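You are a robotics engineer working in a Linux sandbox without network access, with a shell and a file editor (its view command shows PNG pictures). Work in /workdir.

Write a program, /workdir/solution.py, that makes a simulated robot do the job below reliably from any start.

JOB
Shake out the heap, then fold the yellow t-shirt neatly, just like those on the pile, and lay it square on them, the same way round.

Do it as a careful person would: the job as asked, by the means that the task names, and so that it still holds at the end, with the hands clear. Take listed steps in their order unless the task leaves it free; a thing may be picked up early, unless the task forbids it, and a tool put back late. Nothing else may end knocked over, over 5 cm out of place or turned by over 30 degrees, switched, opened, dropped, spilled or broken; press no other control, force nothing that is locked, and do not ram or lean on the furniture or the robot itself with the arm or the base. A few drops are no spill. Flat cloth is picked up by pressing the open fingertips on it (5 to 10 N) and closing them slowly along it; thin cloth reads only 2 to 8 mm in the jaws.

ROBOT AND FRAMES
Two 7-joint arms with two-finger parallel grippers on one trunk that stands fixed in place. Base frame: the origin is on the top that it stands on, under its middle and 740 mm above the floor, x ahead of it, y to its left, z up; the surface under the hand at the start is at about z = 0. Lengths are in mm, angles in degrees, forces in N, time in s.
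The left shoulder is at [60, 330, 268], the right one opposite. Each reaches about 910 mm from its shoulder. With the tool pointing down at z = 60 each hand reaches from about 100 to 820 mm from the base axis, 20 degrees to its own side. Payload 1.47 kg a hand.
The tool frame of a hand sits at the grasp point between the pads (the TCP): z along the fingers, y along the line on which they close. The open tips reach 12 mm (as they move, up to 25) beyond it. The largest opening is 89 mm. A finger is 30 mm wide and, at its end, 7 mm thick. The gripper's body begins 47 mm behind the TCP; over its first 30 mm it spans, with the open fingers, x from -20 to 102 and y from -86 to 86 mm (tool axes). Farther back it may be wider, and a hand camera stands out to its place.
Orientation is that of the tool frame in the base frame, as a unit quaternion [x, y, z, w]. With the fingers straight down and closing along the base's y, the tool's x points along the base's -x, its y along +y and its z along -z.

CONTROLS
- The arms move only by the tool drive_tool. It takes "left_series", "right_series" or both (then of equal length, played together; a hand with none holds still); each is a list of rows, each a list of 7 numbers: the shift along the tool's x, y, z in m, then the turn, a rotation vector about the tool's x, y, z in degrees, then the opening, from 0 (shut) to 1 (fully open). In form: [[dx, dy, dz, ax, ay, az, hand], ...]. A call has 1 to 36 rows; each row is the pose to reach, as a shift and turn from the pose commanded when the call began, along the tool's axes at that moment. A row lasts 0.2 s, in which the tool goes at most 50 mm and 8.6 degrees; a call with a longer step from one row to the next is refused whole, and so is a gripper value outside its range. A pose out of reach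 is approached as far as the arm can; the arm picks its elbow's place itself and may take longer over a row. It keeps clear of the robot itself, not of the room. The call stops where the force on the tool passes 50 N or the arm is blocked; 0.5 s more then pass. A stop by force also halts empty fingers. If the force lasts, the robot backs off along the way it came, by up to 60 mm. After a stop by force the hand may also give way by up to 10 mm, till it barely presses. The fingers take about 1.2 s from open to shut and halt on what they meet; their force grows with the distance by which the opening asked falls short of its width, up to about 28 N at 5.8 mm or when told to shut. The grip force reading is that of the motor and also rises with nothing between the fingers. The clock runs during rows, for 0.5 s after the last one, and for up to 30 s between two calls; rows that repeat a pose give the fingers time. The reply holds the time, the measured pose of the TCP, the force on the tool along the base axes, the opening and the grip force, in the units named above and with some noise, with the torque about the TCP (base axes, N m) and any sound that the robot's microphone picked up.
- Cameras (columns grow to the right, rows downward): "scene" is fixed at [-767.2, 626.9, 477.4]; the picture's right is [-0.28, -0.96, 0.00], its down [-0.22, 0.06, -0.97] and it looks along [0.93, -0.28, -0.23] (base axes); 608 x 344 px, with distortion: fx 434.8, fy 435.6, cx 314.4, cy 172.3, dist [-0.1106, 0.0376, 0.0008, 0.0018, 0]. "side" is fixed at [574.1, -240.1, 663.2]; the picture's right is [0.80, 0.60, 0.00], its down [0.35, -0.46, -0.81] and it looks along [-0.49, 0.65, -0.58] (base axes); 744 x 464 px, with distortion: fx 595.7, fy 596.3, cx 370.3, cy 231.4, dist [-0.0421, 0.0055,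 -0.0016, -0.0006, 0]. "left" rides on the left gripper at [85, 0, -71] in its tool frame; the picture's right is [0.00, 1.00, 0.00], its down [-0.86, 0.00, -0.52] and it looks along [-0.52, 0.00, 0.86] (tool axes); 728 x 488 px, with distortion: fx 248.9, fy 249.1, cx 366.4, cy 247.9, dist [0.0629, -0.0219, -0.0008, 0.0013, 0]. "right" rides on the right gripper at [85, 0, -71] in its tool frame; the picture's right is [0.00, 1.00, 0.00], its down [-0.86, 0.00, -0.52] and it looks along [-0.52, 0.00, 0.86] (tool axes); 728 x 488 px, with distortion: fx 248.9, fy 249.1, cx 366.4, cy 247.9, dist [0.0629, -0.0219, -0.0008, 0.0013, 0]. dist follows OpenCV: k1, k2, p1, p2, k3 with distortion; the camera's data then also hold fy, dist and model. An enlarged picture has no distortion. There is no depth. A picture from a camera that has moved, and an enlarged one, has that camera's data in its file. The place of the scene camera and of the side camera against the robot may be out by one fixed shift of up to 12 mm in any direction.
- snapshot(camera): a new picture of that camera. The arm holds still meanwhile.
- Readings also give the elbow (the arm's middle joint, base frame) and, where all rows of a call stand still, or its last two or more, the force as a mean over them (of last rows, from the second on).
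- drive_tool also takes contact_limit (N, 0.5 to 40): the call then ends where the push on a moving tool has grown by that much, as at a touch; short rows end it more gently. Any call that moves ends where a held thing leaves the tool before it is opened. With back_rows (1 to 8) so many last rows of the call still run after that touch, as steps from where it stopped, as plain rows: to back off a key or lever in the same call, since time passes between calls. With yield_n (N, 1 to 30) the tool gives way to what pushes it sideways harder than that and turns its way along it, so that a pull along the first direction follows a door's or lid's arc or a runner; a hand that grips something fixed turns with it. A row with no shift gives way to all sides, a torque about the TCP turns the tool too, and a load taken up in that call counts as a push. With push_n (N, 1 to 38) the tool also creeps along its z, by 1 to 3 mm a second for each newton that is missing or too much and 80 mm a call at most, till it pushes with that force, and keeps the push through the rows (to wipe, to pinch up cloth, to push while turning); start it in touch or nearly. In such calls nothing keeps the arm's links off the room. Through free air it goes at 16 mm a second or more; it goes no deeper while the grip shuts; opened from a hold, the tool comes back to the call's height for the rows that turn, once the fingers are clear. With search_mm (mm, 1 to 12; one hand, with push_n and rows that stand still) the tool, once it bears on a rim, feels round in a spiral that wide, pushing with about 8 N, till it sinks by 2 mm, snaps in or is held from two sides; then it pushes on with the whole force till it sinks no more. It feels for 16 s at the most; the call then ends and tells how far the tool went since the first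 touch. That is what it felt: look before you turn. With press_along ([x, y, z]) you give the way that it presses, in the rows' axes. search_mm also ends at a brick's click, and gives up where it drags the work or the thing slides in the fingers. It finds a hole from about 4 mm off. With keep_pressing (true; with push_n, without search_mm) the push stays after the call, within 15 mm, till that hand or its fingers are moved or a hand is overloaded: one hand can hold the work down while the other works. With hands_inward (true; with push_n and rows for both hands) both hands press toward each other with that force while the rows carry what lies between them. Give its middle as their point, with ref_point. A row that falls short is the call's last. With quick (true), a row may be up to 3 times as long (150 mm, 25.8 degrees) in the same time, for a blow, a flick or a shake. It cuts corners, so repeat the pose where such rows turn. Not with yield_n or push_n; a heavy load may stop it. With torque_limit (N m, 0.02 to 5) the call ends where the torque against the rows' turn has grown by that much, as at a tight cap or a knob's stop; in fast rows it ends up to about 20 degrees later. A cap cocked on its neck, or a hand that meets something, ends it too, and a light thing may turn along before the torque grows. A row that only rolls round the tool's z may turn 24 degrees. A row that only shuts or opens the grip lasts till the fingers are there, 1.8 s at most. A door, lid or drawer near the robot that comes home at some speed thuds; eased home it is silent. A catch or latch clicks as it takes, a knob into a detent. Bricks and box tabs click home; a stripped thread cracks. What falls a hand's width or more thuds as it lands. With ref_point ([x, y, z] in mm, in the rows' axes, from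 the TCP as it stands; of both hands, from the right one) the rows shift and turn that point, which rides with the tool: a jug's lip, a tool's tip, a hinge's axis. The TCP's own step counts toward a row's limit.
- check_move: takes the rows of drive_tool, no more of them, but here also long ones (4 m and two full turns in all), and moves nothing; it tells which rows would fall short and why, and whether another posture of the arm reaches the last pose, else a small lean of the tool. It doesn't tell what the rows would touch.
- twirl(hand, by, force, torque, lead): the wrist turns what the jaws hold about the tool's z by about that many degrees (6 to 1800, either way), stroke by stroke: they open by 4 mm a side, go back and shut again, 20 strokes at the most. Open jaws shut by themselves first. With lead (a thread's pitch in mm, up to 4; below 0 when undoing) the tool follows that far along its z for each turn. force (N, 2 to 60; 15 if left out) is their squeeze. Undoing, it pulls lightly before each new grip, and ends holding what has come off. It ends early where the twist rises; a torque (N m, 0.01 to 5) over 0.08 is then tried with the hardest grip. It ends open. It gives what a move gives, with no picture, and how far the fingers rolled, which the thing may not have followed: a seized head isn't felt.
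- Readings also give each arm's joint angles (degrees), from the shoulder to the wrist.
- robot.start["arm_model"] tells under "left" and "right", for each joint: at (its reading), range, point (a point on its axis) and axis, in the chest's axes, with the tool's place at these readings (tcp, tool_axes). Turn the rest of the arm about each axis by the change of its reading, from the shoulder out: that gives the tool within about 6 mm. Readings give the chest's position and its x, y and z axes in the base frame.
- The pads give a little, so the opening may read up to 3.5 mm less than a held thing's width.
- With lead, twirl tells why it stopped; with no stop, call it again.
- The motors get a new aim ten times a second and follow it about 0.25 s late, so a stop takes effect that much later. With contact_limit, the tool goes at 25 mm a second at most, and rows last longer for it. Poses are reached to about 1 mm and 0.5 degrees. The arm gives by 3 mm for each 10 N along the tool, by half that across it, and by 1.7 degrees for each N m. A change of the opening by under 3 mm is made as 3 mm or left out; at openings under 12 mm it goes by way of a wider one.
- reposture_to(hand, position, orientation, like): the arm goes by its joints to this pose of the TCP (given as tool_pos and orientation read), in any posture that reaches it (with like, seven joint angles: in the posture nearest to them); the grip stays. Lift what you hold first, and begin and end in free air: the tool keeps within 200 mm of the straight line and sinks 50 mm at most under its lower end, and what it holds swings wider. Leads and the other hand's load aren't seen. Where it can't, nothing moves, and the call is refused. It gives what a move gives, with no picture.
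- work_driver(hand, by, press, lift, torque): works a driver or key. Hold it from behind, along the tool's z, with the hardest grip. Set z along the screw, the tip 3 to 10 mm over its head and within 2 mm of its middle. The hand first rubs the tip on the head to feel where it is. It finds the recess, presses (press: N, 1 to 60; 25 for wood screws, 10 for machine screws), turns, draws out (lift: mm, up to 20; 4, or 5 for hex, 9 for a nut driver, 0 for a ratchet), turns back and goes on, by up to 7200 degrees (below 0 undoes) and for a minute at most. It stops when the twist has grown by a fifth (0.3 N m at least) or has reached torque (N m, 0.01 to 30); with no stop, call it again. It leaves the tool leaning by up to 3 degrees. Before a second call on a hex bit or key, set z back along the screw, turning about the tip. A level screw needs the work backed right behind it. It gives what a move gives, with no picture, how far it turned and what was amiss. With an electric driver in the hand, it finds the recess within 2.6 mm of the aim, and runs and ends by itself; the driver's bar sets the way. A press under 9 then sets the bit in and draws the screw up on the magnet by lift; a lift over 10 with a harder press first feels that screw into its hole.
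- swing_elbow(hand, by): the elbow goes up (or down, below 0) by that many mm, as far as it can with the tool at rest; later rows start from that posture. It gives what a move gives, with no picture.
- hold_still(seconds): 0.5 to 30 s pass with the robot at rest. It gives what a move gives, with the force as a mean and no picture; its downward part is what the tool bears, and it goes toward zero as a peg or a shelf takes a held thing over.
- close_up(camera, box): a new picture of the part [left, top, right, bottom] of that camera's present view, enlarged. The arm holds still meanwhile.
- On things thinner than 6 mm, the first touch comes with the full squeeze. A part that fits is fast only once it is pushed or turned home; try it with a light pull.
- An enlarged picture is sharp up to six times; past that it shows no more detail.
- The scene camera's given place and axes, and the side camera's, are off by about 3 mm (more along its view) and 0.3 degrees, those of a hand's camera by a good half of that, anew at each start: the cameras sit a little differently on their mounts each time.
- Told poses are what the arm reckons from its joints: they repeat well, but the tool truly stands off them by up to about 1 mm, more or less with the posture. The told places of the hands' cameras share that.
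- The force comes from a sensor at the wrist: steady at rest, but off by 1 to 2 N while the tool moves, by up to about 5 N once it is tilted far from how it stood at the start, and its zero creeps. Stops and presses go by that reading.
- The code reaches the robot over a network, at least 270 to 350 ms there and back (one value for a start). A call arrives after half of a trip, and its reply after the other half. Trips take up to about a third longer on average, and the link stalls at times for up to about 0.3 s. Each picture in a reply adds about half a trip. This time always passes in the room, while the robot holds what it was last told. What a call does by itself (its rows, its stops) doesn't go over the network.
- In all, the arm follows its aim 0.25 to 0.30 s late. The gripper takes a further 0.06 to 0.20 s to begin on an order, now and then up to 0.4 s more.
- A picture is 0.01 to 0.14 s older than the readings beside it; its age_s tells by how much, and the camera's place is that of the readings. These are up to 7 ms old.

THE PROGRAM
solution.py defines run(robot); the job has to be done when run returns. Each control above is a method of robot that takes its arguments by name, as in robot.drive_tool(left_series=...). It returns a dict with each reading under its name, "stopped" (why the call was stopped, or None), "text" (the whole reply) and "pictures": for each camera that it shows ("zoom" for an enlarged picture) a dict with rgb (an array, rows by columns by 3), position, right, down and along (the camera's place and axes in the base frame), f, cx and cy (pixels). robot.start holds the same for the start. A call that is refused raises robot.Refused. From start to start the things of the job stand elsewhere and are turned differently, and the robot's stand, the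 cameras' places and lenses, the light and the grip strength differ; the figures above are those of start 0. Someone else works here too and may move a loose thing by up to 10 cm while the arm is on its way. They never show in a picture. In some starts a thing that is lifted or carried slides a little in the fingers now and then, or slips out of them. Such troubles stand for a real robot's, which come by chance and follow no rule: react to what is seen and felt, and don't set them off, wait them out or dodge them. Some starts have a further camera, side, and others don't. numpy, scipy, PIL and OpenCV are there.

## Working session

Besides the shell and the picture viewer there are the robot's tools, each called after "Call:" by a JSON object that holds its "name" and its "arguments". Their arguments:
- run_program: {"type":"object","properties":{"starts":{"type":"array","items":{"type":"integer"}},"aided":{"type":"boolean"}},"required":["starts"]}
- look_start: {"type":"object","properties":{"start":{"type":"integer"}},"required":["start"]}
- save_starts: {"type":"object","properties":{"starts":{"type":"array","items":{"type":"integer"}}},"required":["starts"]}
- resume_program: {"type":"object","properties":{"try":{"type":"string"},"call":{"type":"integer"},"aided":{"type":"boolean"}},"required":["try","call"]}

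Start 0 reads:
time_s: 0.0
left_tool_pos: [390.8, 522.5, 342.1]
left_orientation: [0.0, 1.0, -0.001, 0.0]
left_contact_force: [0.0, 0.0, 0.0]
left_moment: [0.0, 0.0, 0.0]
left_gripper_width: 88.8
left_grasp_force: 0.0
left_joint angles: [-52.8, -19.6, 18.6, 116.8, 6.3, 82.0, 143.8]
left_elbow: [42.0, 279.1, 561.0]
right_tool_pos: [390.4, 29.7, 363.0]
right_orientation: [0.001, 1.0, 0.0, 0.0]
right_contact_force: [0.0, 0.0, 0.0]
right_moment: [0.0, 0.0, 0.0]
right_gripper_width: 88.8
right_grasp_force: 0.2
right_joint angles: [43.3, 2.4, 4.3, 91.9, -0.2, 85.6, -132.4]
right_elbow: [104.1, -283.0, 559.0]
chest position: [-0.1, 0.1, 267.9]
chest axes: [[1.0, -0.0004, 0.0], [0.0004, 1.0, 0.0], [0.0, 0.0, 1.0]]
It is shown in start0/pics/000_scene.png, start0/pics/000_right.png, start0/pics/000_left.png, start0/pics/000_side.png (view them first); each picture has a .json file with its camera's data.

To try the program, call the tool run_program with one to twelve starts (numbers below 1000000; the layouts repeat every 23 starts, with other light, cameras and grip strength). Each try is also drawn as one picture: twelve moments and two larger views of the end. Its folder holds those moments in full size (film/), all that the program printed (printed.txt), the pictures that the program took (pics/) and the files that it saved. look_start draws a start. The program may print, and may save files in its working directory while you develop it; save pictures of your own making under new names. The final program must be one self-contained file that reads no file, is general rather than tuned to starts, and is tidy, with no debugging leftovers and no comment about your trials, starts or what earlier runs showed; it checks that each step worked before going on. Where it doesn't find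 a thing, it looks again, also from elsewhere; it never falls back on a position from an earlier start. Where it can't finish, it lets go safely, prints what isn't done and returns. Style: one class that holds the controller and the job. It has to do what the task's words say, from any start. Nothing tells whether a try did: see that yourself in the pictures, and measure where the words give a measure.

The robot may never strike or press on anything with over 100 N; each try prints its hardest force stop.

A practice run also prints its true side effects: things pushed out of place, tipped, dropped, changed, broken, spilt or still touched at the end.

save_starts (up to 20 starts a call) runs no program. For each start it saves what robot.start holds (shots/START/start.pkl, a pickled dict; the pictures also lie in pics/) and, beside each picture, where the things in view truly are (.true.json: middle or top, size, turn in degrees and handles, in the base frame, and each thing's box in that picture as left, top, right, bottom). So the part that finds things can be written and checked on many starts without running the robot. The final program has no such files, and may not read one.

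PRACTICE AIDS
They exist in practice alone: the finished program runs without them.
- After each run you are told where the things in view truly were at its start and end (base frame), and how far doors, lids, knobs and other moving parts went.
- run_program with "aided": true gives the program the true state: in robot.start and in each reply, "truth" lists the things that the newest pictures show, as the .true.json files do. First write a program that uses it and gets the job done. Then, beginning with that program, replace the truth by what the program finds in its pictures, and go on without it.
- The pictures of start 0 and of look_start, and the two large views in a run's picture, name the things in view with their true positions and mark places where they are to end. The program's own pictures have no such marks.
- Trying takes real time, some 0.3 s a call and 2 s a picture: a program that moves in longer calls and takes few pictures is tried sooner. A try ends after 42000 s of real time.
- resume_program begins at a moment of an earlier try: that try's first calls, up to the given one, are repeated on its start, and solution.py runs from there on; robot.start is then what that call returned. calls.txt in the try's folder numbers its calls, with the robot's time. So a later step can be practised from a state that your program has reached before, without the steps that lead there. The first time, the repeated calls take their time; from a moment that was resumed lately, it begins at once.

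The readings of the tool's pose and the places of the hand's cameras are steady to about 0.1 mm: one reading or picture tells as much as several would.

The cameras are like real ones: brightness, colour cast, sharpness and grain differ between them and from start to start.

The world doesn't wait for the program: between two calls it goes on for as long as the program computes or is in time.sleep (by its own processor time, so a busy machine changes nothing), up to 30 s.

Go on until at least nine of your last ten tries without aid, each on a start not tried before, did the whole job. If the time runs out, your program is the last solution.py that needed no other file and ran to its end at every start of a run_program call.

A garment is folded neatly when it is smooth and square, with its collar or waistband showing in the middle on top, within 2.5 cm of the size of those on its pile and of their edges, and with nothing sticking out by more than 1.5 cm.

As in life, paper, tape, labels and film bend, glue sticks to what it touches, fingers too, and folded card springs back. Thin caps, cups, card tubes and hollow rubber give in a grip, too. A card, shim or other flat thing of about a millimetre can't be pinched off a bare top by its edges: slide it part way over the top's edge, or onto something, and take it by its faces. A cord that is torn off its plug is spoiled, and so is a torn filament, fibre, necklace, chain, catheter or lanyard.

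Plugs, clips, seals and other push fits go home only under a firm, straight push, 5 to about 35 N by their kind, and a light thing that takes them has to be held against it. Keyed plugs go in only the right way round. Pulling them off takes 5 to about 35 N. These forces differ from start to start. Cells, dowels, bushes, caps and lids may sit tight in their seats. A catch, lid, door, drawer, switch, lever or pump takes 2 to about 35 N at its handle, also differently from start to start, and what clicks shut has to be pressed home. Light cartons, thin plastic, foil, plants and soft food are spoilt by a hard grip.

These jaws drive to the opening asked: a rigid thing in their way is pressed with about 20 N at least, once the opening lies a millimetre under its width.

```bash
cd /workdir; ls -laR . | head -50; cat start0/pics/*.json; nproc; free -g; python3 -V; pip list 2>/dev/null
```

```text
.:
total 16
drwxr-xr-x  4 agent agent 4096 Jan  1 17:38 .
drwxr-xr-x 22 root  root  4096 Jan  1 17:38 ..
drwxr-xr-x  2 agent agent 4096 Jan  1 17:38 pics
drwxr-xr-x  3 agent agent 4096 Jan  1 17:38 start0

./pics:
total 8
drwxr-xr-x 2 agent agent 4096 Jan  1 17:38 .
drwxr-xr-x 4 agent agent 4096 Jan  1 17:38 ..

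./start0:
total 12
drwxr-xr-x 3 agent agent 4096 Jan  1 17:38 .
drwxr-xr-x 4 agent agent 4096 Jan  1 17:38 ..
drwxr-xr-x 2 agent agent 4096 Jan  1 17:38 pics

./start0/pics:
total 1604
drwxr-xr-x 2 agent agent   4096 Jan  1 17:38 .
drwxr-xr-x 3 agent agent   4096 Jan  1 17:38 ..
-rw-r--r-- 1 agent agent    273 Jan  1  1970 000_left.json
-rw-r--r-- 1 agent agent 495482 Jan  1  1970 000_left.png
-rw-r--r-- 1 agent agent    270 Jan  1  1970 000_right.json
-rw-r--r-- 1 agent agent 455906 Jan  1  1970 000_right.png
-rw-r--r-- 1 agent agent    275 Jan  1  1970 000_scene.json
-rw-r--r-- 1 agent agent 273831 Jan  1  1970 000_scene.png
-rw-r--r-- 1 agent agent    272 Jan  1  1970 000_side.json
-rw-r--r-- 1 agent agent 386395 Jan  1  1970 000_side.png
{"position": [306.4, 524.6, 413.0], "right": [0.0009, 1.0, -0.0004], "down": [0.8563, -0.0005, 0.5166], "along": [0.5166, -0.0008, -0.8563], "f": 248.9, "cx": 366.4, "cy": 247.9, "fy": 249.1, "dist": [0.0629, -0.0219, -0.0008, 0.0013, 0], "model": "radial", "age_s": 0.019}{"position": [305.3, 29.8, 433.3], "right": [0.0012, 1.0, 0.0013], "down": [0.8558, -0.0017, 0.5173], "along": [0.5173, 0.0004, -0.8558], "f": 248.9, "cx": 366.4, "cy": 247.9, "fy": 249.1, "dist": [0.0629, -0.0219, -0.0008, 0.0013, 0], "model": "radial", "age_s": 0.033}{"position": [-767.2, 626.9, 477.4], "right": [-0.2829, -0.9592, 0.0], "down": [-0.2194, 0.0647, -0.9735], "along": [0.9337, -0.2754, -0.2288], "f": 434.8, "cx": 314.4, "cy": 172.3, "fy": 435.6, "dist": [-0.1106, 0.0376, 0.0008, 0.0018, 0], "model": "radial", "age_s": 0.027}{"position": [574.1, -240.1, 663.2], "right": [0.7972, 0.6038, 0.0], "down": [0.352, -0.4647, -0.8125], "along": [-0.4905, 0.6477, -0.583], "f": 595.7, "cx": 370.3, "cy": 231.4, "fy": 596.3, "dist": [-0.0421, 0.0055, -0.0016, -0.0006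, 0], "model": "radial", "age_s": 0.03}2
               total        used        free      shared  buff/cache   available
Mem:               3           0           3           0           0           3
Swap:              0           0           0
Python 3.13.15
```

View /workdir/start0/pics/000_scene.png

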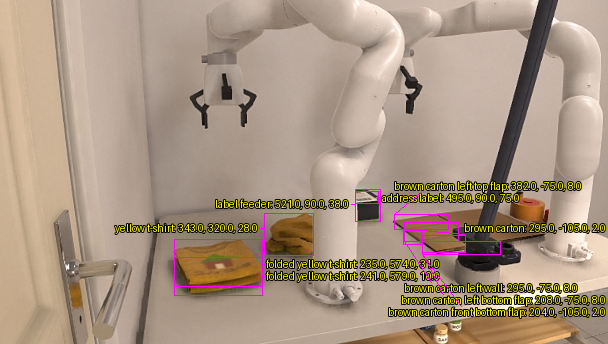

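View /workdir/start0/pics/000_side.png

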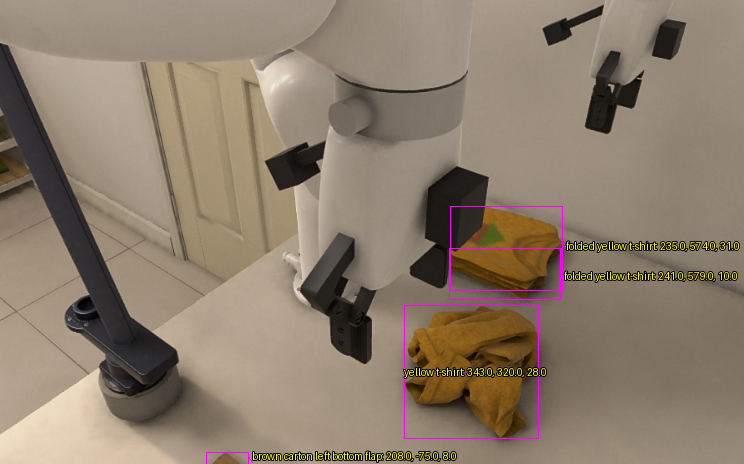

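View /workdir/start0/pics/000_left.png

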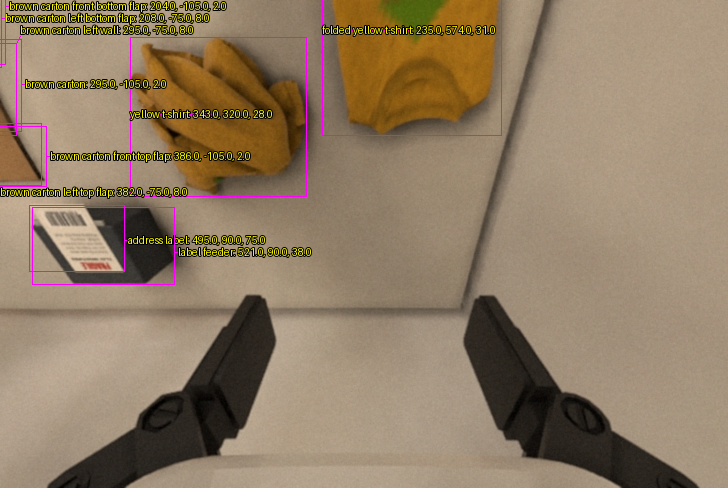

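View /workdir/start0/pics/000_right.png

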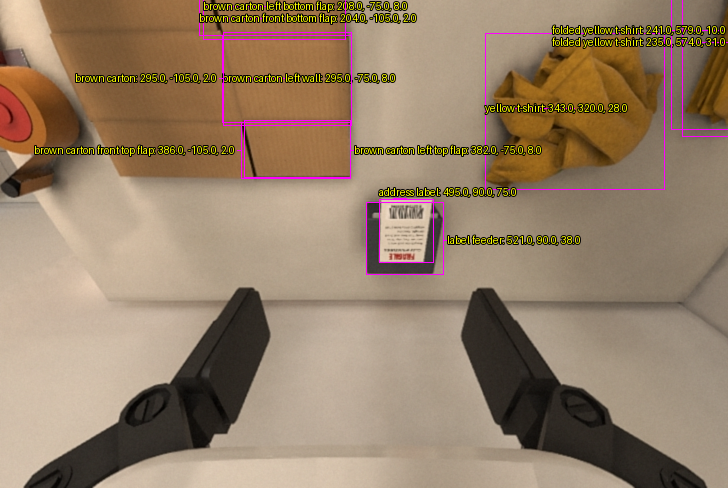

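Call:
{"name": "save_starts", "arguments": {"starts": [0,1,2,3,4,5,6,7,8,9,10,11,12,13,14,15,16,17,18,19]}}

```text
shots/0: start.pkl, pics/000_scene.true.json, pics/000_right.true.json, pics/000_left.true.json, pics/000_side.true.json
shots/1: start.pkl, pics/000_scene.true.json, pics/000_right.true.json, pics/000_left.true.json, pics/000_side.true.json
shots/2: start.pkl, pics/000_scene.true.json, pics/000_right.true.json, pics/000_left.true.json, pics/000_side.true.json
shots/3: start.pkl, pics/000_scene.true.json, pics/000_right.true.json, pics/000_left.true.json, pics/000_side.true.json
shots/4: start.pkl, pics/000_scene.true.json, pics/000_right.true.json, pics/000_left.true.json, pics/000_side.true.json
shots/5: start.pkl, pics/000_scene.true.json, pics/000_right.true.json, pics/000_left.true.json, pics/000_side.true.json
shots/6: start.pkl, pics/000_scene.true.json, pics/000_right.true.json, pics/000_left.true.json, pics/000_side.true.json
shots/7: start.pkl, pics/000_scene.true.json, pics/000_right.true.json, pics/000_left.true.json, pics/000_side.true.json
shots/8: start.pkl, pics/000_scene.true.json, pics/000_right.true.json, pics/000_left.true.json, pics/000_side.true.json
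shots/9: start.pkl, pics/000_scene.true.json, pics/000_right.true.json, pics/000_left.true.json, pics/000_side.true.json
shots/10: start.pkl, pics/000_scene.true.json, pics/000_right.true.json, pics/000_left.true.json, pics/000_side.true.json
shots/11: start.pkl, pics/000_scene.true.json, pics/000_right.true.json, pics/000_left.true.json, pics/000_side.true.json
shots/12: start.pkl, pics/000_scene.true.json, pics/000_right.true.json, pics/000_left.true.json, pics/000_side.true.json
shots/13: start.pkl, pics/000_scene.true.json, pics/000_right.true.json, pics/000_left.true.json, pics/000_side.true.json
shots/14: start.pkl, pics/000_scene.true.json, pics/000_right.true.json, pics/000_left.true.json, pics/000_side.true.json
shots/15: start.pkl, pics/000_scene.true.json, pics/000_right.true.json, pics/000_left.true.json, pics/000_side.true.json
shots/16: start.pkl, pics/000_scene.true.json, pics/000_right.true.json, pics/000_left.true.json, pics/000_side.true.json
shots/17: start.pkl, pics/000_scene.true.json, pics/000_right.true.json, pics/000_left.true.json, pics/000_side.true.json
shots/18: start.pkl, pics/000_scene.true.json, pics/000_right.true.json, pics/000_left.true.json, pics/000_side.true.json
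shots/19: start.pkl, pics/000_scene.true.json, pics/000_right.true.json, pics/000_left.true.json, pics/000_side.true.json
```

Call:
{"name": "save_starts", "arguments": {"starts": [20,21,22,23,24,25,46,47]}}

```text
shots/20: start.pkl, pics/000_scene.true.json, pics/000_right.true.json, pics/000_left.true.json, pics/000_side.true.json
shots/21: start.pkl, pics/000_scene.true.json, pics/000_right.true.json, pics/000_left.true.json, pics/000_side.true.json
shots/22: start.pkl, pics/000_scene.true.json, pics/000_right.true.json, pics/000_left.true.json, pics/000_side.true.json
shots/23: start.pkl, pics/000_scene.true.json, pics/000_right.true.json, pics/000_left.true.json, pics/000_side.true.json
shots/24: start.pkl, pics/000_scene.true.json, pics/000_right.true.json, pics/000_left.true.json, pics/000_side.true.json
shots/25: start.pkl, pics/000_scene.true.json, pics/000_right.true.json, pics/000_left.true.json, pics/000_side.true.json
shots/46: start.pkl, pics/000_scene.true.json, pics/000_right.true.json, pics/000_left.true.json, pics/000_side.true.json
shots/47: start.pkl, pics/000_scene.true.json, pics/000_right.true.json, pics/000_left.true.json, pics/000_side.true.json
```

```bash
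cd /workdir; mkdir -p tools viz; cat > tools/mont.py <<'E'
import pickle,sys,json,glob,numpy as np,cv2
for s in list(range(26))+[46,47]:
    try: st=pickle.load(open(f'shots/{s}/start.pkl','rb'))
    except Exception as e: print(s,e); continue
    th={}
    for f in glob.glob(f'shots/{s}/pics/*.true.json'):
        for t in json.load(open(f))['things']:
            th[(t['name'],tuple(t['centre']))]=t
    print(s,list(st['pictures']),st['left_tool_pos'],st['right_tool_pos'],st['chest position'],st['arm_model']['left']['point'][0], 'scene',st['pictures']['scene']['position'], st['pictures'].get('side',{}).get('position'))
    for (n,c),t in sorted(th.items()):
        if 'flap' in n or 'wall' in n: continue
        print('    ',n,c,t.get('size'),t.get('yaw'),t.get('foot_top_z'),t.get('lies_open'))
E
python3 tools/mont.py
```

```text
0 ['scene', 'right', 'left', 'side'] [390.8, 522.5, 342.1] [390.4, 29.7, 363.0] [-0.1, 0.1, 267.9] [60.0, 330.0, 0.0] scene [-767.2  626.9  477.4] [ 574.1 -240.1  663.2]
     address label (495.0, 90.0, 75.0) [76.0, 114.0, 0.0] -90.0 [75.0, 76.0] None
     brown carton (295.0, -105.0, 2.0) [220.0, 101.0, 4.0] -90.0 [0.0, 4.0] None
     folded yellow t-shirt (235.0, 574.0, 31.0) [189.0, 229.0, 21.0] -82.0 [21.0, 42.0] None
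     folded yellow t-shirt (241.0, 579.0, 10.0) [189.0, 229.0, 21.0] -82.0 [-2.0, 22.0] None
     label feeder (521.0, 90.0, 38.0) [120.0, 118.0, 75.0] -90.0 [0.0, 75.0] None
     yellow t-shirt (343.0, 320.0, 28.0) None None None 0.21
1 ['scene', 'right', 'left', 'side'] [437.1, 468.8, 276.5] [390.1, 30.0, 328.5] [-0.1, -0.0, 267.9] [60.0, 330.0, 0.0] scene [ 497.5 -380.4  473.2] [-182.2  618.2  615.6]
     address label (495.0, 90.0, 75.0) [76.0, 114.0, 0.0] -90.0 [75.0, 76.0] None
     brown carton (295.0, -105.0, 2.0) [220.0, 101.0, 4.0] -90.0 [0.0, 4.0] None
     folded yellow t-shirt (231.0, 581.0, 31.0) [189.0, 229.0, 21.0] -90.0 [21.0, 42.0] None
     folded yellow t-shirt (237.0, 579.0, 10.0) [189.0, 229.0, 21.0] -90.0 [-2.0, 22.0] None
     label feeder (521.0, 90.0, 38.0) [120.0, 118.0, 75.0] -90.0 [0.0, 75.0] None
     yellow t-shirt (294.0, 294.0, 28.0) None None None 0.2
2 ['scene', 'right', 'left', 'side'] [404.6, 496.9, 314.3] [390.4, 34.8, 294.5] [-0.0, -0.1, 267.9] [60.0, 330.0, 0.0] scene [ 368.9 -441.1  375.2] [ 17.8  83.  879. ]
     address label (495.0, -10.0, 75.0) [76.0, 114.0, 0.0] -90.0 [75.0, 76.0] None
     brown carton (295.0, -205.0, 2.0) [220.0, 101.0, 4.0] -90.0 [0.0, 4.0] None
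     folded yellow t-shirt (266.0, 489.0, 31.0) [189.0, 229.0, 21.0] -93.0 [21.0, 42.0] None
     folded yellow t-shirt (270.0, 486.0, 10.0) [189.0, 229.0, 21.0] -93.0 [-2.0, 22.0] None
     label feeder (521.0, -10.0, 38.0) [120.0, 118.0, 75.0] -90.0 [0.0, 75.0] None
     yellow t-shirt (246.0, 215.0, 28.0) None None None 0.2
3 ['scene', 'right', 'left', 'side'] [435.8, 455.8, 364.4] [459.4, 51.1, 260.1] [-0.1, -0.1, 267.9] [60.0, 330.0, 0.0] scene [ 288.3 -479.6  409.5] [  435.6 -1058.9   931.4]
     address label (495.0, -110.0, 75.0) [76.0, 114.0, 0.0] -90.0 [75.0, 76.0] None
     folded yellow t-shirt (277.0, 376.0, 31.0) [189.0, 229.0, 21.0] -85.0 [21.0, 42.0] None
     folded yellow t-shirt (284.0, 379.0, 10.0) [189.0, 229.0, 21.0] -85.0 [-2.0, 22.0] None
     label feeder (521.0, -110.0, 38.0) [120.0, 118.0, 75.0] -90.0 [0.0, 75.0] None
     yellow t-shirt (260.0, 105.0, 28.0) None None None 0.2
4 ['scene', 'right', 'left', 'side'] [407.0, 495.0, 317.9] [462.6, 13.5, 328.8] [-0.1, -0.0, 268.1] [60.0, 330.0, 0.0] scene [ 498.1 -454.3  382.4] [-107.5  547.8  780.5]
     address label (495.0, 90.0, 75.0) [76.0, 114.0, 0.0] -90.0 [75.0, 76.0] None
     brown carton (295.0, -105.0, 2.0) [220.0, 101.0, 4.0] -90.0 [0.0, 4.0] None
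     folded yellow t-shirt (289.0, 577.0, 31.0) [189.0, 229.0, 21.0] -80.0 [21.0, 42.0] None
     folded yellow t-shirt (295.0, 582.0, 10.0) [189.0, 229.0, 21.0] -80.0 [-2.0, 22.0] None
     label feeder (521.0, 90.0, 38.0) [120.0, 118.0, 75.0] -90.0 [0.0, 75.0] None
     yellow t-shirt (296.0, 288.0, 28.0) None None None 0.2
5 ['scene', 'right', 'left', 'side'] [440.9, 491.9, 297.5] [386.3, 63.8, 338.7] [0.2, -0.1, 268.0] [60.0, 330.0, 0.0] scene [ 457.1 -398.2  400.7] [ 420.9 -931.2 1041.3]
     address label (495.0, -10.0, 75.0) [76.0, 114.0, 0.0] -90.0 [75.0, 76.0] None
     brown carton (295.0, -205.0, 2.0) [220.0, 101.0, 4.0] -90.0 [0.0, 4.0] None
     folded yellow t-shirt (318.0, 478.0, 31.0) [189.0, 229.0, 21.0] -88.0 [21.0, 42.0] None
     folded yellow t-shirt (325.0, 478.0, 10.0) [189.0, 229.0, 21.0] -88.0 [-2.0, 22.0] None
     label feeder (521.0, -10.0, 38.0) [120.0, 118.0, 75.0] -90.0 [0.0, 75.0] None
     yellow t-shirt (245.0, 215.0, 28.0) None None None 0.2
6 ['scene', 'right', 'left', 'side'] [371.4, 540.4, 351.2] [384.2, 73.0, 345.1] [0.1, 0.1, 268.0] [60.0, 330.0, 0.0] scene [ 541.3 -338.9  426.6] [-137.5  563.6  778.1]
     address label (495.0, 90.0, 75.0) [76.0, 114.0, 0.0] -90.0 [75.0, 76.0] None
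     brown carton (295.0, -105.0, 2.0) [220.0, 101.0, 4.0] -90.0 [0.0, 4.0] None
     folded yellow t-shirt (338.0, 601.0, 31.0) [189.0, 229.0, 21.0] -90.0 [21.0, 42.0] None
     folded yellow t-shirt (343.0, 600.0, 10.0) [189.0, 229.0, 21.0] -90.0 [-2.0, 22.0] None
     label feeder (521.0, 90.0, 38.0) [120.0, 118.0, 75.0] -90.0 [0.0, 75.0] None
     yellow t-shirt (263.0, 307.0, 28.0) None None None 0.2
7 ['scene', 'right', 'left', 'side'] [329.2, 492.4, 367.1] [462.6, 4.5, 297.6] [0.1, -0.0, 267.9] [60.0, 330.0, 0.0] scene [ 364.8 -449.4  491.6] [457.4 401.2 925. ]
     address label (495.0, -10.0, 75.0) [76.0, 114.0, 0.0] -90.0 [75.0, 76.0] None
     brown carton (295.0, -205.0, 2.0) [220.0, 101.0, 4.0] -90.0 [0.0, 4.0] None
     folded yellow t-shirt (365.0, 474.0, 31.0) [189.0, 229.0, 21.0] -89.0 [21.0, 42.0] None
     folded yellow t-shirt (371.0, 474.0, 10.0) [189.0, 229.0, 21.0] -89.0 [-2.0, 22.0] None
     label feeder (521.0, -10.0, 38.0) [120.0, 118.0, 75.0] -90.0 [0.0, 75.0] None
     yellow t-shirt (266.0, 172.0, 28.0) None None None 0.2
8 ['scene', 'right', 'left', 'side'] [398.1, 502.1, 331.4] [454.6, 84.9, 289.4] [0.1, 0.1, 268.0] [60.0, 330.0, 0.0] scene [ 199.4 -428.1  341. ] [  589.7 -1215.7  1456.4]
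     address label (495.0, -10.0, 75.0) [76.0, 114.0, 0.0] -90.0 [75.0, 76.0] None
     brown carton (295.0, -205.0, 2.0) [220.0, 101.0, 4.0] -90.0 [0.0, 4.0] None
     folded yellow t-shirt (246.0, 481.0, 31.0) [189.0, 229.0, 21.0] -94.0 [21.0, 42.0] None
     folded yellow t-shirt (251.0, 477.0, 10.0) [189.0, 229.0, 21.0] -94.0 [-2.0, 22.0] None
     label feeder (521.0, -10.0, 38.0) [120.0, 118.0, 75.0] -90.0 [0.0, 75.0] None
     yellow t-shirt (315.0, 195.0, 28.0) None None None 0.2
9 ['scene', 'right', 'left', 'side'] [409.2, 444.3, 309.0] [390.2, 34.0, 298.1] [0.0, -0.2, 268.0] [60.0, 330.0, 0.0] scene [ 547.  -405.3  371.5] [  92.2 -185.5  786.5]
     address label (495.0, -110.0, 75.0) [76.0, 114.0, 0.0] -90.0 [75.0, 76.0] None
     folded yellow t-shirt (325.0, 374.0, 31.0) [189.0, 229.0, 21.0] -83.0 [21.0, 42.0] None
     folded yellow t-shirt (332.0, 378.0, 10.0) [189.0, 229.0, 21.0] -83.0 [-2.0, 22.0] None
     label feeder (521.0, -110.0, 38.0) [120.0, 118.0, 75.0] -90.0 [0.0, 75.0] None
     yellow t-shirt (260.0, 129.0, 28.0) None None None 0.2
10 ['scene', 'right', 'left', 'side'] [410.0, 501.9, 355.6] [460.1, 51.4, 262.9] [-0.0, 0.2, 268.0] [60.0, 330.0, 0.0] scene [ 350.2 -426.7  412.4] [-253.3  582.   597.7]
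     address label (495.0, 90.0, 75.0) [76.0, 114.0, 0.0] -90.0 [75.0, 76.0] None
     brown carton (295.0, -105.0, 2.0) [220.0, 101.0, 4.0] -90.0 [0.0, 4.0] None
     folded yellow t-shirt (177.0, 584.0, 31.0) [189.0, 229.0, 21.0] -96.0 [21.0, 42.0] None
     folded yellow t-shirt (181.0, 578.0, 10.0) [189.0, 229.0, 21.0] -96.0 [-2.0, 22.0] None
     label feeder (521.0, 90.0, 38.0) [120.0, 118.0, 75.0] -90.0 [0.0, 75.0] None
     yellow t-shirt (305.0, 305.0, 28.0) None None None 0.2
11 ['scene', 'right', 'left', 'side'] [294.5, 413.6, 308.2] [462.8, 4.4, 342.6] [-0.1, 0.0, 267.9] [60.0, 330.0, 0.0] scene [ 350.8 -524.6  371.9] [  371.6 -1010.8  1082.6]
     address label (495.0, -110.0, 75.0) [76.0, 114.0, 0.0] -90.0 [75.0, 76.0] None
     folded yellow t-shirt (282.0, 375.0, 31.0) [189.0, 229.0, 21.0] -85.0 [21.0, 42.0] None
     folded yellow t-shirt (289.0, 378.0, 10.0) [189.0, 229.0, 21.0] -85.0 [-2.0, 22.0] None
     label feeder (521.0, -110.0, 38.0) [120.0, 118.0, 75.0] -90.0 [0.0, 75.0] None
     yellow t-shirt (230.0, 109.0, 28.0) None None None 0.21
12 ['scene', 'right', 'left', 'side'] [307.3, 384.3, 318.8] [390.1, 34.6, 330.4] [0.1, 0.0, 268.2] [60.0, 330.0, 0.0] scene [ 182.1 -457.8  445.5] [ 585.3 -452.6  949.1]
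     address label (495.0, -110.0, 75.0) [76.0, 114.0, 0.0] -90.0 [75.0, 76.0] None
     folded yellow t-shirt (371.0, 363.0, 31.0) [189.0, 229.0, 21.0] -82.0 [21.0, 42.0] None
     folded yellow t-shirt (377.0, 368.0, 10.0) [189.0, 229.0, 21.0] -82.0 [-2.0, 22.0] None
     label feeder (521.0, -110.0, 38.0) [120.0, 118.0, 75.0] -90.0 [0.0, 75.0] None
     yellow t-shirt (233.0, 98.0, 28.0) None None None 0.2
13 ['scene', 'right', 'left', 'side'] [429.7, 469.0, 366.1] [492.1, 67.3, 275.5] [0.0, 0.1, 268.0] [60.0, 330.0, 0.0] scene [ 414.  -405.8  464.1] [ 586.2 -808.  1179.4]
     address label (495.0, -10.0, 75.0) [76.0, 114.0, 0.0] -90.0 [75.0, 76.0] None
     brown carton (295.0, -205.0, 2.0) [220.0, 101.0, 4.0] -90.0 [0.0, 4.0] None
     folded yellow t-shirt (251.0, 484.0, 31.0) [189.0, 229.0, 21.0] -95.0 [21.0, 42.0] None
     folded yellow t-shirt (255.0, 479.0, 10.0) [189.0, 229.0, 21.0] -95.0 [-2.0, 22.0] None
     label feeder (521.0, -10.0, 38.0) [120.0, 118.0, 75.0] -90.0 [0.0, 75.0] None
     yellow t-shirt (323.0, 189.0, 28.0) None None None 0.2
14 ['scene', 'right', 'left', 'side'] [367.6, 409.9, 313.8] [549.2, -330.5, 313.4] [0.1, 0.1, 268.0] [60.0, 330.0, 0.0] scene [-456.8  344.8  531.4] [ 365.2 -741.9  626.2]
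     address label (495.0, -60.0, 75.0) [76.0, 114.0, 0.0] -90.0 [75.0, 76.0] None
     brown carton (295.0, -255.0, 2.0) [220.0, 101.0, 4.0] -90.0 [0.0, 4.0] None
     folded yellow t-shirt (251.0, 435.0, 31.0) [189.0, 229.0, 21.0] -96.0 [21.0, 42.0] None
     folded yellow t-shirt (255.0, 429.0, 10.0) [189.0, 229.0, 21.0] -96.0 [-2.0, 22.0] None
     label feeder (521.0, -60.0, 38.0) [120.0, 118.0, 75.0] -90.0 [0.0, 75.0] None
     yellow t-shirt (220.0, 157.0, 28.0) None None None 0.2
15 ['scene', 'right', 'left', 'side'] [336.9, 414.3, 367.9] [462.8, -4.8, 272.4] [-0.1, -0.1, 268.1] [60.0, 330.0, 0.0] scene [-394.   420.4  464.3] [ 436.9 -353.4  651.4]
     address label (495.0, -110.0, 75.0) [76.0, 114.0, 0.0] -90.0 [75.0, 76.0] None
     brown carton (295.0, -305.0, 2.0) [220.0, 101.0, 4.0] -90.0 [0.0, 4.0] None
     folded yellow t-shirt (325.0, 370.0, 31.0) [189.0, 229.0, 21.0] -87.0 [21.0, 42.0] None
     folded yellow t-shirt (332.0, 372.0, 10.0) [189.0, 229.0, 21.0] -87.0 [-2.0, 22.0] None
     label feeder (521.0, -110.0, 38.0) [120.0, 118.0, 75.0] -90.0 [0.0, 75.0] None
     yellow t-shirt (226.0, 111.0, 28.0) None None None 0.2
16 ['scene', 'right', 'left', 'side'] [370.4, 431.3, 301.8] [387.1, 57.6, 296.2] [0.2, 0.0, 268.3] [60.0, 330.0, 0.0] scene [ 252.3 -418.3  464.6] [ 541.9 -976.4  946.1]
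     address label (495.0, -60.0, 75.0) [76.0, 114.0, 0.0] -90.0 [75.0, 76.0] None
     brown carton (295.0, -255.0, 2.0) [220.0, 101.0, 4.0] -90.0 [0.0, 4.0] None
     folded yellow t-shirt (297.0, 431.0, 31.0) [189.0, 229.0, 21.0] -87.0 [21.0, 42.0] None
     folded yellow t-shirt (304.0, 433.0, 10.0) [189.0, 229.0, 21.0] -87.0 [-2.0, 22.0] None
     label feeder (521.0, -60.0, 38.0) [120.0, 118.0, 75.0] -90.0 [0.0, 75.0] None
     yellow t-shirt (268.0, 178.0, 28.0) None None None 0.2
17 ['scene', 'right', 'left', 'side'] [384.3, 513.1, 311.8] [462.7, 12.7, 277.0] [0.0, 0.2, 268.1] [60.0, 330.0, 0.0] scene [ 577.8 -413.5  355.1] [-51.3 604.2 775.1]
     address label (495.0, 90.0, 75.0) [76.0, 114.0, 0.0] -90.0 [75.0, 76.0] None
     brown carton (295.0, -105.0, 2.0) [220.0, 101.0, 4.0] -90.0 [0.0, 4.0] None
     folded yellow t-shirt (329.0, 574.0, 31.0) [189.0, 229.0, 21.0] -80.0 [21.0, 42.0] None
     folded yellow t-shirt (335.0, 579.0, 10.0) [189.0, 229.0, 21.0] -80.0 [-2.0, 22.0] None
     label feeder (521.0, 90.0, 38.0) [120.0, 118.0, 75.0] -90.0 [0.0, 75.0] None
     yellow t-shirt (261.0, 304.0, 28.0) None None None 0.2
18 ['scene', 'right', 'left', 'side'] [404.2, 429.8, 283.9] [505.8, 18.6, 268.0] [-0.1, -0.1, 268.0] [60.0, 330.0, 0.0] scene [ 305.3 -476.3  483.3] [  329.2 -1407.3  1367.1]
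     address label (495.0, -110.0, 75.0) [76.0, 114.0, 0.0] -90.0 [75.0, 76.0] None
     folded yellow t-shirt (270.0, 380.0, 31.0) [189.0, 229.0, 21.0] -90.0 [21.0, 42.0] None
     folded yellow t-shirt (276.0, 379.0, 10.0) [189.0, 229.0, 21.0] -90.0 [-2.0, 22.0] None
     label feeder (521.0, -110.0, 38.0) [120.0, 118.0, 75.0] -90.0 [0.0, 75.0] None
     yellow t-shirt (328.0, 137.0, 28.0) None None None 0.21
19 ['scene', 'right', 'left', 'side'] [365.6, 423.0, 367.2] [390.2, 31.3, 320.5] [-0.1, -0.1, 268.0] [60.0, 330.0, 0.0] scene [ 376.7 -445.8  443.1] [  382.1 -1001.9  1013.2]
     address label (495.0, -110.0, 75.0) [76.0, 114.0, 0.0] -90.0 [75.0, 76.0] None
     folded yellow t-shirt (367.0, 390.0, 31.0) [189.0, 229.0, 21.0] -88.0 [21.0, 42.0] None
     folded yellow t-shirt (374.0, 390.0, 10.0) [189.0, 229.0, 21.0] -88.0 [-2.0, 22.0] None
     label feeder (521.0, -110.0, 38.0) [120.0, 118.0, 75.0] -90.0 [0.0, 75.0] None
     yellow t-shirt (341.0, 138.0, 28.0) None None None 0.2
20 ['scene', 'right', 'left', 'side'] [309.3, 439.6, 288.6] [388.8, 46.3, 310.7] [0.1, -0.0, 267.9] [60.0, 330.0, 0.0] scene [ 375.7 -429.3  434.8] [ 562.2 -730.4 1260.2]
     address label (495.0, -110.0, 75.0) [76.0, 114.0, 0.0] -90.0 [75.0, 76.0] None
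     folded yellow t-shirt (320.0, 371.0, 31.0) [189.0, 229.0, 21.0] -91.0 [21.0, 42.0] None
     folded yellow t-shirt (324.0, 370.0, 10.0) [189.0, 229.0, 21.0] -91.0 [-2.0, 22.0] None
     label feeder (521.0, -110.0, 38.0) [120.0, 118.0, 75.0] -90.0 [0.0, 75.0] None
     yellow t-shirt (263.0, 87.0, 28.0) None None None 0.2
21 ['scene', 'right', 'left', 'side'] [257.4, 384.7, 357.5] [462.8, 12.5, 353.7] [-0.1, -0.0, 267.9] [60.0, 330.0, 0.0] scene [ 187.2 -516.9  422.9] [ 440.8 -890.7 1220.9]
     address label (495.0, -110.0, 75.0) [76.0, 114.0, 0.0] -90.0 [75.0, 76.0] None
     folded yellow t-shirt (349.0, 379.0, 31.0) [189.0, 229.0, 21.0] -96.0 [21.0, 42.0] None
     folded yellow t-shirt (353.0, 373.0, 10.0) [189.0, 229.0, 21.0] -96.0 [-2.0, 22.0] None
     label feeder (521.0, -110.0, 38.0) [120.0, 118.0, 75.0] -90.0 [0.0, 75.0] None
     yellow t-shirt (293.0, 126.0, 28.0) None None None 0.21
22 ['scene', 'right', 'left', 'side'] [331.7, 436.8, 367.7] [454.0, 89.2, 268.7] [0.1, 0.0, 268.1] [60.0, 330.0, 0.0] scene [-305.2  557.8  397.8] [ 383.2 -896.6 1048.8]
     address label (495.0, 90.0, 75.0) [76.0, 114.0, 0.0] -90.0 [75.0, 76.0] None
     brown carton (295.0, -105.0, 2.0) [220.0, 101.0, 4.0] -90.0 [0.0, 4.0] None
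     folded yellow t-shirt (208.0, 573.0, 31.0) [189.0, 229.0, 21.0] -83.0 [21.0, 42.0] None
     folded yellow t-shirt (214.0, 577.0, 10.0) [189.0, 229.0, 21.0] -83.0 [-2.0, 22.0] None
     label feeder (521.0, 90.0, 38.0) [120.0, 118.0, 75.0] -90.0 [0.0, 75.0] None
     yellow t-shirt (340.0, 347.0, 28.0) None None None 0.2
23 ['scene', 'right', 'left', 'side'] [368.6, 548.7, 362.3] [390.6, 29.3, 296.0] [-0.0, 0.1, 268.0] [60.0, 330.0, 0.0] scene [ 338.3 -418.1  479.6] [-275.8  590.   666.2]
     address label (495.0, 90.0, 75.0) [76.0, 114.0, 0.0] -90.0 [75.0, 76.0] None
     brown carton (295.0, -105.0, 2.0) [220.0, 101.0, 4.0] -90.0 [0.0, 4.0] None
     folded yellow t-shirt (235.0, 574.0, 31.0) [189.0, 229.0, 21.0] -82.0 [21.0, 42.0] None
     folded yellow t-shirt (241.0, 579.0, 10.0) [189.0, 229.0, 21.0] -82.0 [-2.0, 22.0] None
     label feeder (521.0, 90.0, 38.0) [120.0, 118.0, 75.0] -90.0 [0.0, 75.0] None
     yellow t-shirt (343.0, 320.0, 28.0) None None None 0.21
24 ['scene', 'right', 'left', 'side'] [418.0, 469.4, 347.0] [461.5, 33.1, 292.8] [-0.1, 0.1, 268.1] [60.0, 330.0, 0.0] scene [ 336.9 -466.1  332.5] [-148.   621.4  655.4]
     address label (495.0, 90.0, 75.0) [76.0, 114.0, 0.0] -90.0 [75.0, 76.0] None
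     brown carton (295.0, -105.0, 2.0) [220.0, 101.0, 4.0] -90.0 [0.0, 4.0] None
     folded yellow t-shirt (232.0, 580.0, 31.0) [189.0, 229.0, 21.0] -90.0 [21.0, 42.0] None
     folded yellow t-shirt (237.0, 579.0, 10.0) [189.0, 229.0, 21.0] -90.0 [-2.0, 22.0] None
     label feeder (521.0, 90.0, 38.0) [120.0, 118.0, 75.0] -90.0 [0.0, 75.0] None
     yellow t-shirt (294.0, 294.0, 28.0) None None None 0.2
25 ['scene', 'right', 'left', 'side'] [424.4, 475.6, 260.9] [384.9, 72.3, 314.4] [-0.1, -0.0, 267.9] [60.0, 330.0, 0.0] scene [ 248.3 -708.3  626.9] [  433.3 -1223.1  1471.1]
     address label (495.0, -10.0, 75.0) [76.0, 114.0, 0.0] -90.0 [75.0, 76.0] None
     brown carton (295.0, -205.0, 2.0) [220.0, 101.0, 4.0] -90.0 [0.0, 4.0] None
     folded yellow t-shirt (266.0, 490.0, 31.0) [189.0, 229.0, 21.0] -93.0 [21.0, 42.0] None
     folded yellow t-shirt (270.0, 486.0, 10.0) [189.0, 229.0, 21.0] -93.0 [-2.0, 22.0] None
     label feeder (521.0, -10.0, 38.0) [120.0, 118.0, 75.0] -90.0 [0.0, 75.0] None
     yellow t-shirt (246.0, 215.0, 28.0) None None None 0.2
46 ['scene', 'right', 'left', 'side'] [360.2, 530.3, 334.6] [385.4, 69.5, 330.4] [0.1, 0.1, 267.9] [60.0, 330.0, 0.0] scene [ 536.9 -346.4  401.3] [-234.   580.4  678.4]
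     address label (495.0, 90.0, 75.0) [76.0, 114.0, 0.0] -90.0 [75.0, 76.0] None
     brown carton (295.0, -105.0, 2.0) [220.0, 101.0, 4.0] -90.0 [0.0, 4.0] None
     folded yellow t-shirt (234.0, 574.0, 31.0) [189.0, 229.0, 21.0] -82.0 [21.0, 42.0] None
     folded yellow t-shirt (241.0, 579.0, 10.0) [189.0, 229.0, 21.0] -82.0 [-2.0, 22.0] None
     label feeder (521.0, 90.0, 38.0) [120.0, 118.0, 75.0] -90.0 [0.0, 75.0] None
     yellow t-shirt (343.0, 320.0, 28.0) None None None 0.21
47 ['scene', 'right', 'left', 'side'] [442.0, 499.0, 259.7] [457.3, 72.5, 265.1] [-0.0, 0.0, 267.9] [60.0, 330.0, 0.0] scene [-334.2  615.2  345.9] [-311.9  595.4 1030.3]
     address label (495.0, 90.0, 75.0) [76.0, 114.0, 0.0] -90.0 [75.0, 76.0] None
     brown carton (295.0, -105.0, 2.0) [220.0, 101.0, 4.0] -90.0 [0.0, 4.0] None
     folded yellow t-shirt (232.0, 580.0, 31.0) [189.0, 229.0, 21.0] -90.0 [21.0, 42.0] None
     folded yellow t-shirt (237.0, 579.0, 10.0) [189.0, 229.0, 21.0] -90.0 [-2.0, 22.0] None
     label feeder (521.0, 90.0, 38.0) [120.0, 118.0, 75.0] -90.0 [0.0, 75.0] None
     yellow t-shirt (294.0, 294.0, 28.0) None None None 0.2
```

```bash
cd /workdir; cat > tools/mont2.py <<'E'
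import pickle,numpy as np,cv2
def tile(ims,cols,w,h):
    ims=[cv2.resize(i,(w,h),interpolation=cv2.INTER_AREA) for i in ims]
    while len(ims)%cols: ims.append(np.zeros_like(ims[0]))
    return np.vstack([np.hstack(ims[i:i+cols]) for i in range(0,len(ims),cols)])
for cam in ['left','scene','side']:
    ims=[]
    for s in range(1,13):
        st=pickle.load(open(f'shots/{s}/start.pkl','rb'))
        im=st['pictures'][cam]['rgb'][:,:,::-1].copy()
        cv2.putText(im,str(s),(10,40),0,1.2,(0,0,255),2)
        ims.append(im)
    cv2.imwrite(f'viz/m_{cam}.png',tile(ims,3,520,340))
E
python3 tools/mont2.py
```

```text
(no output)
```

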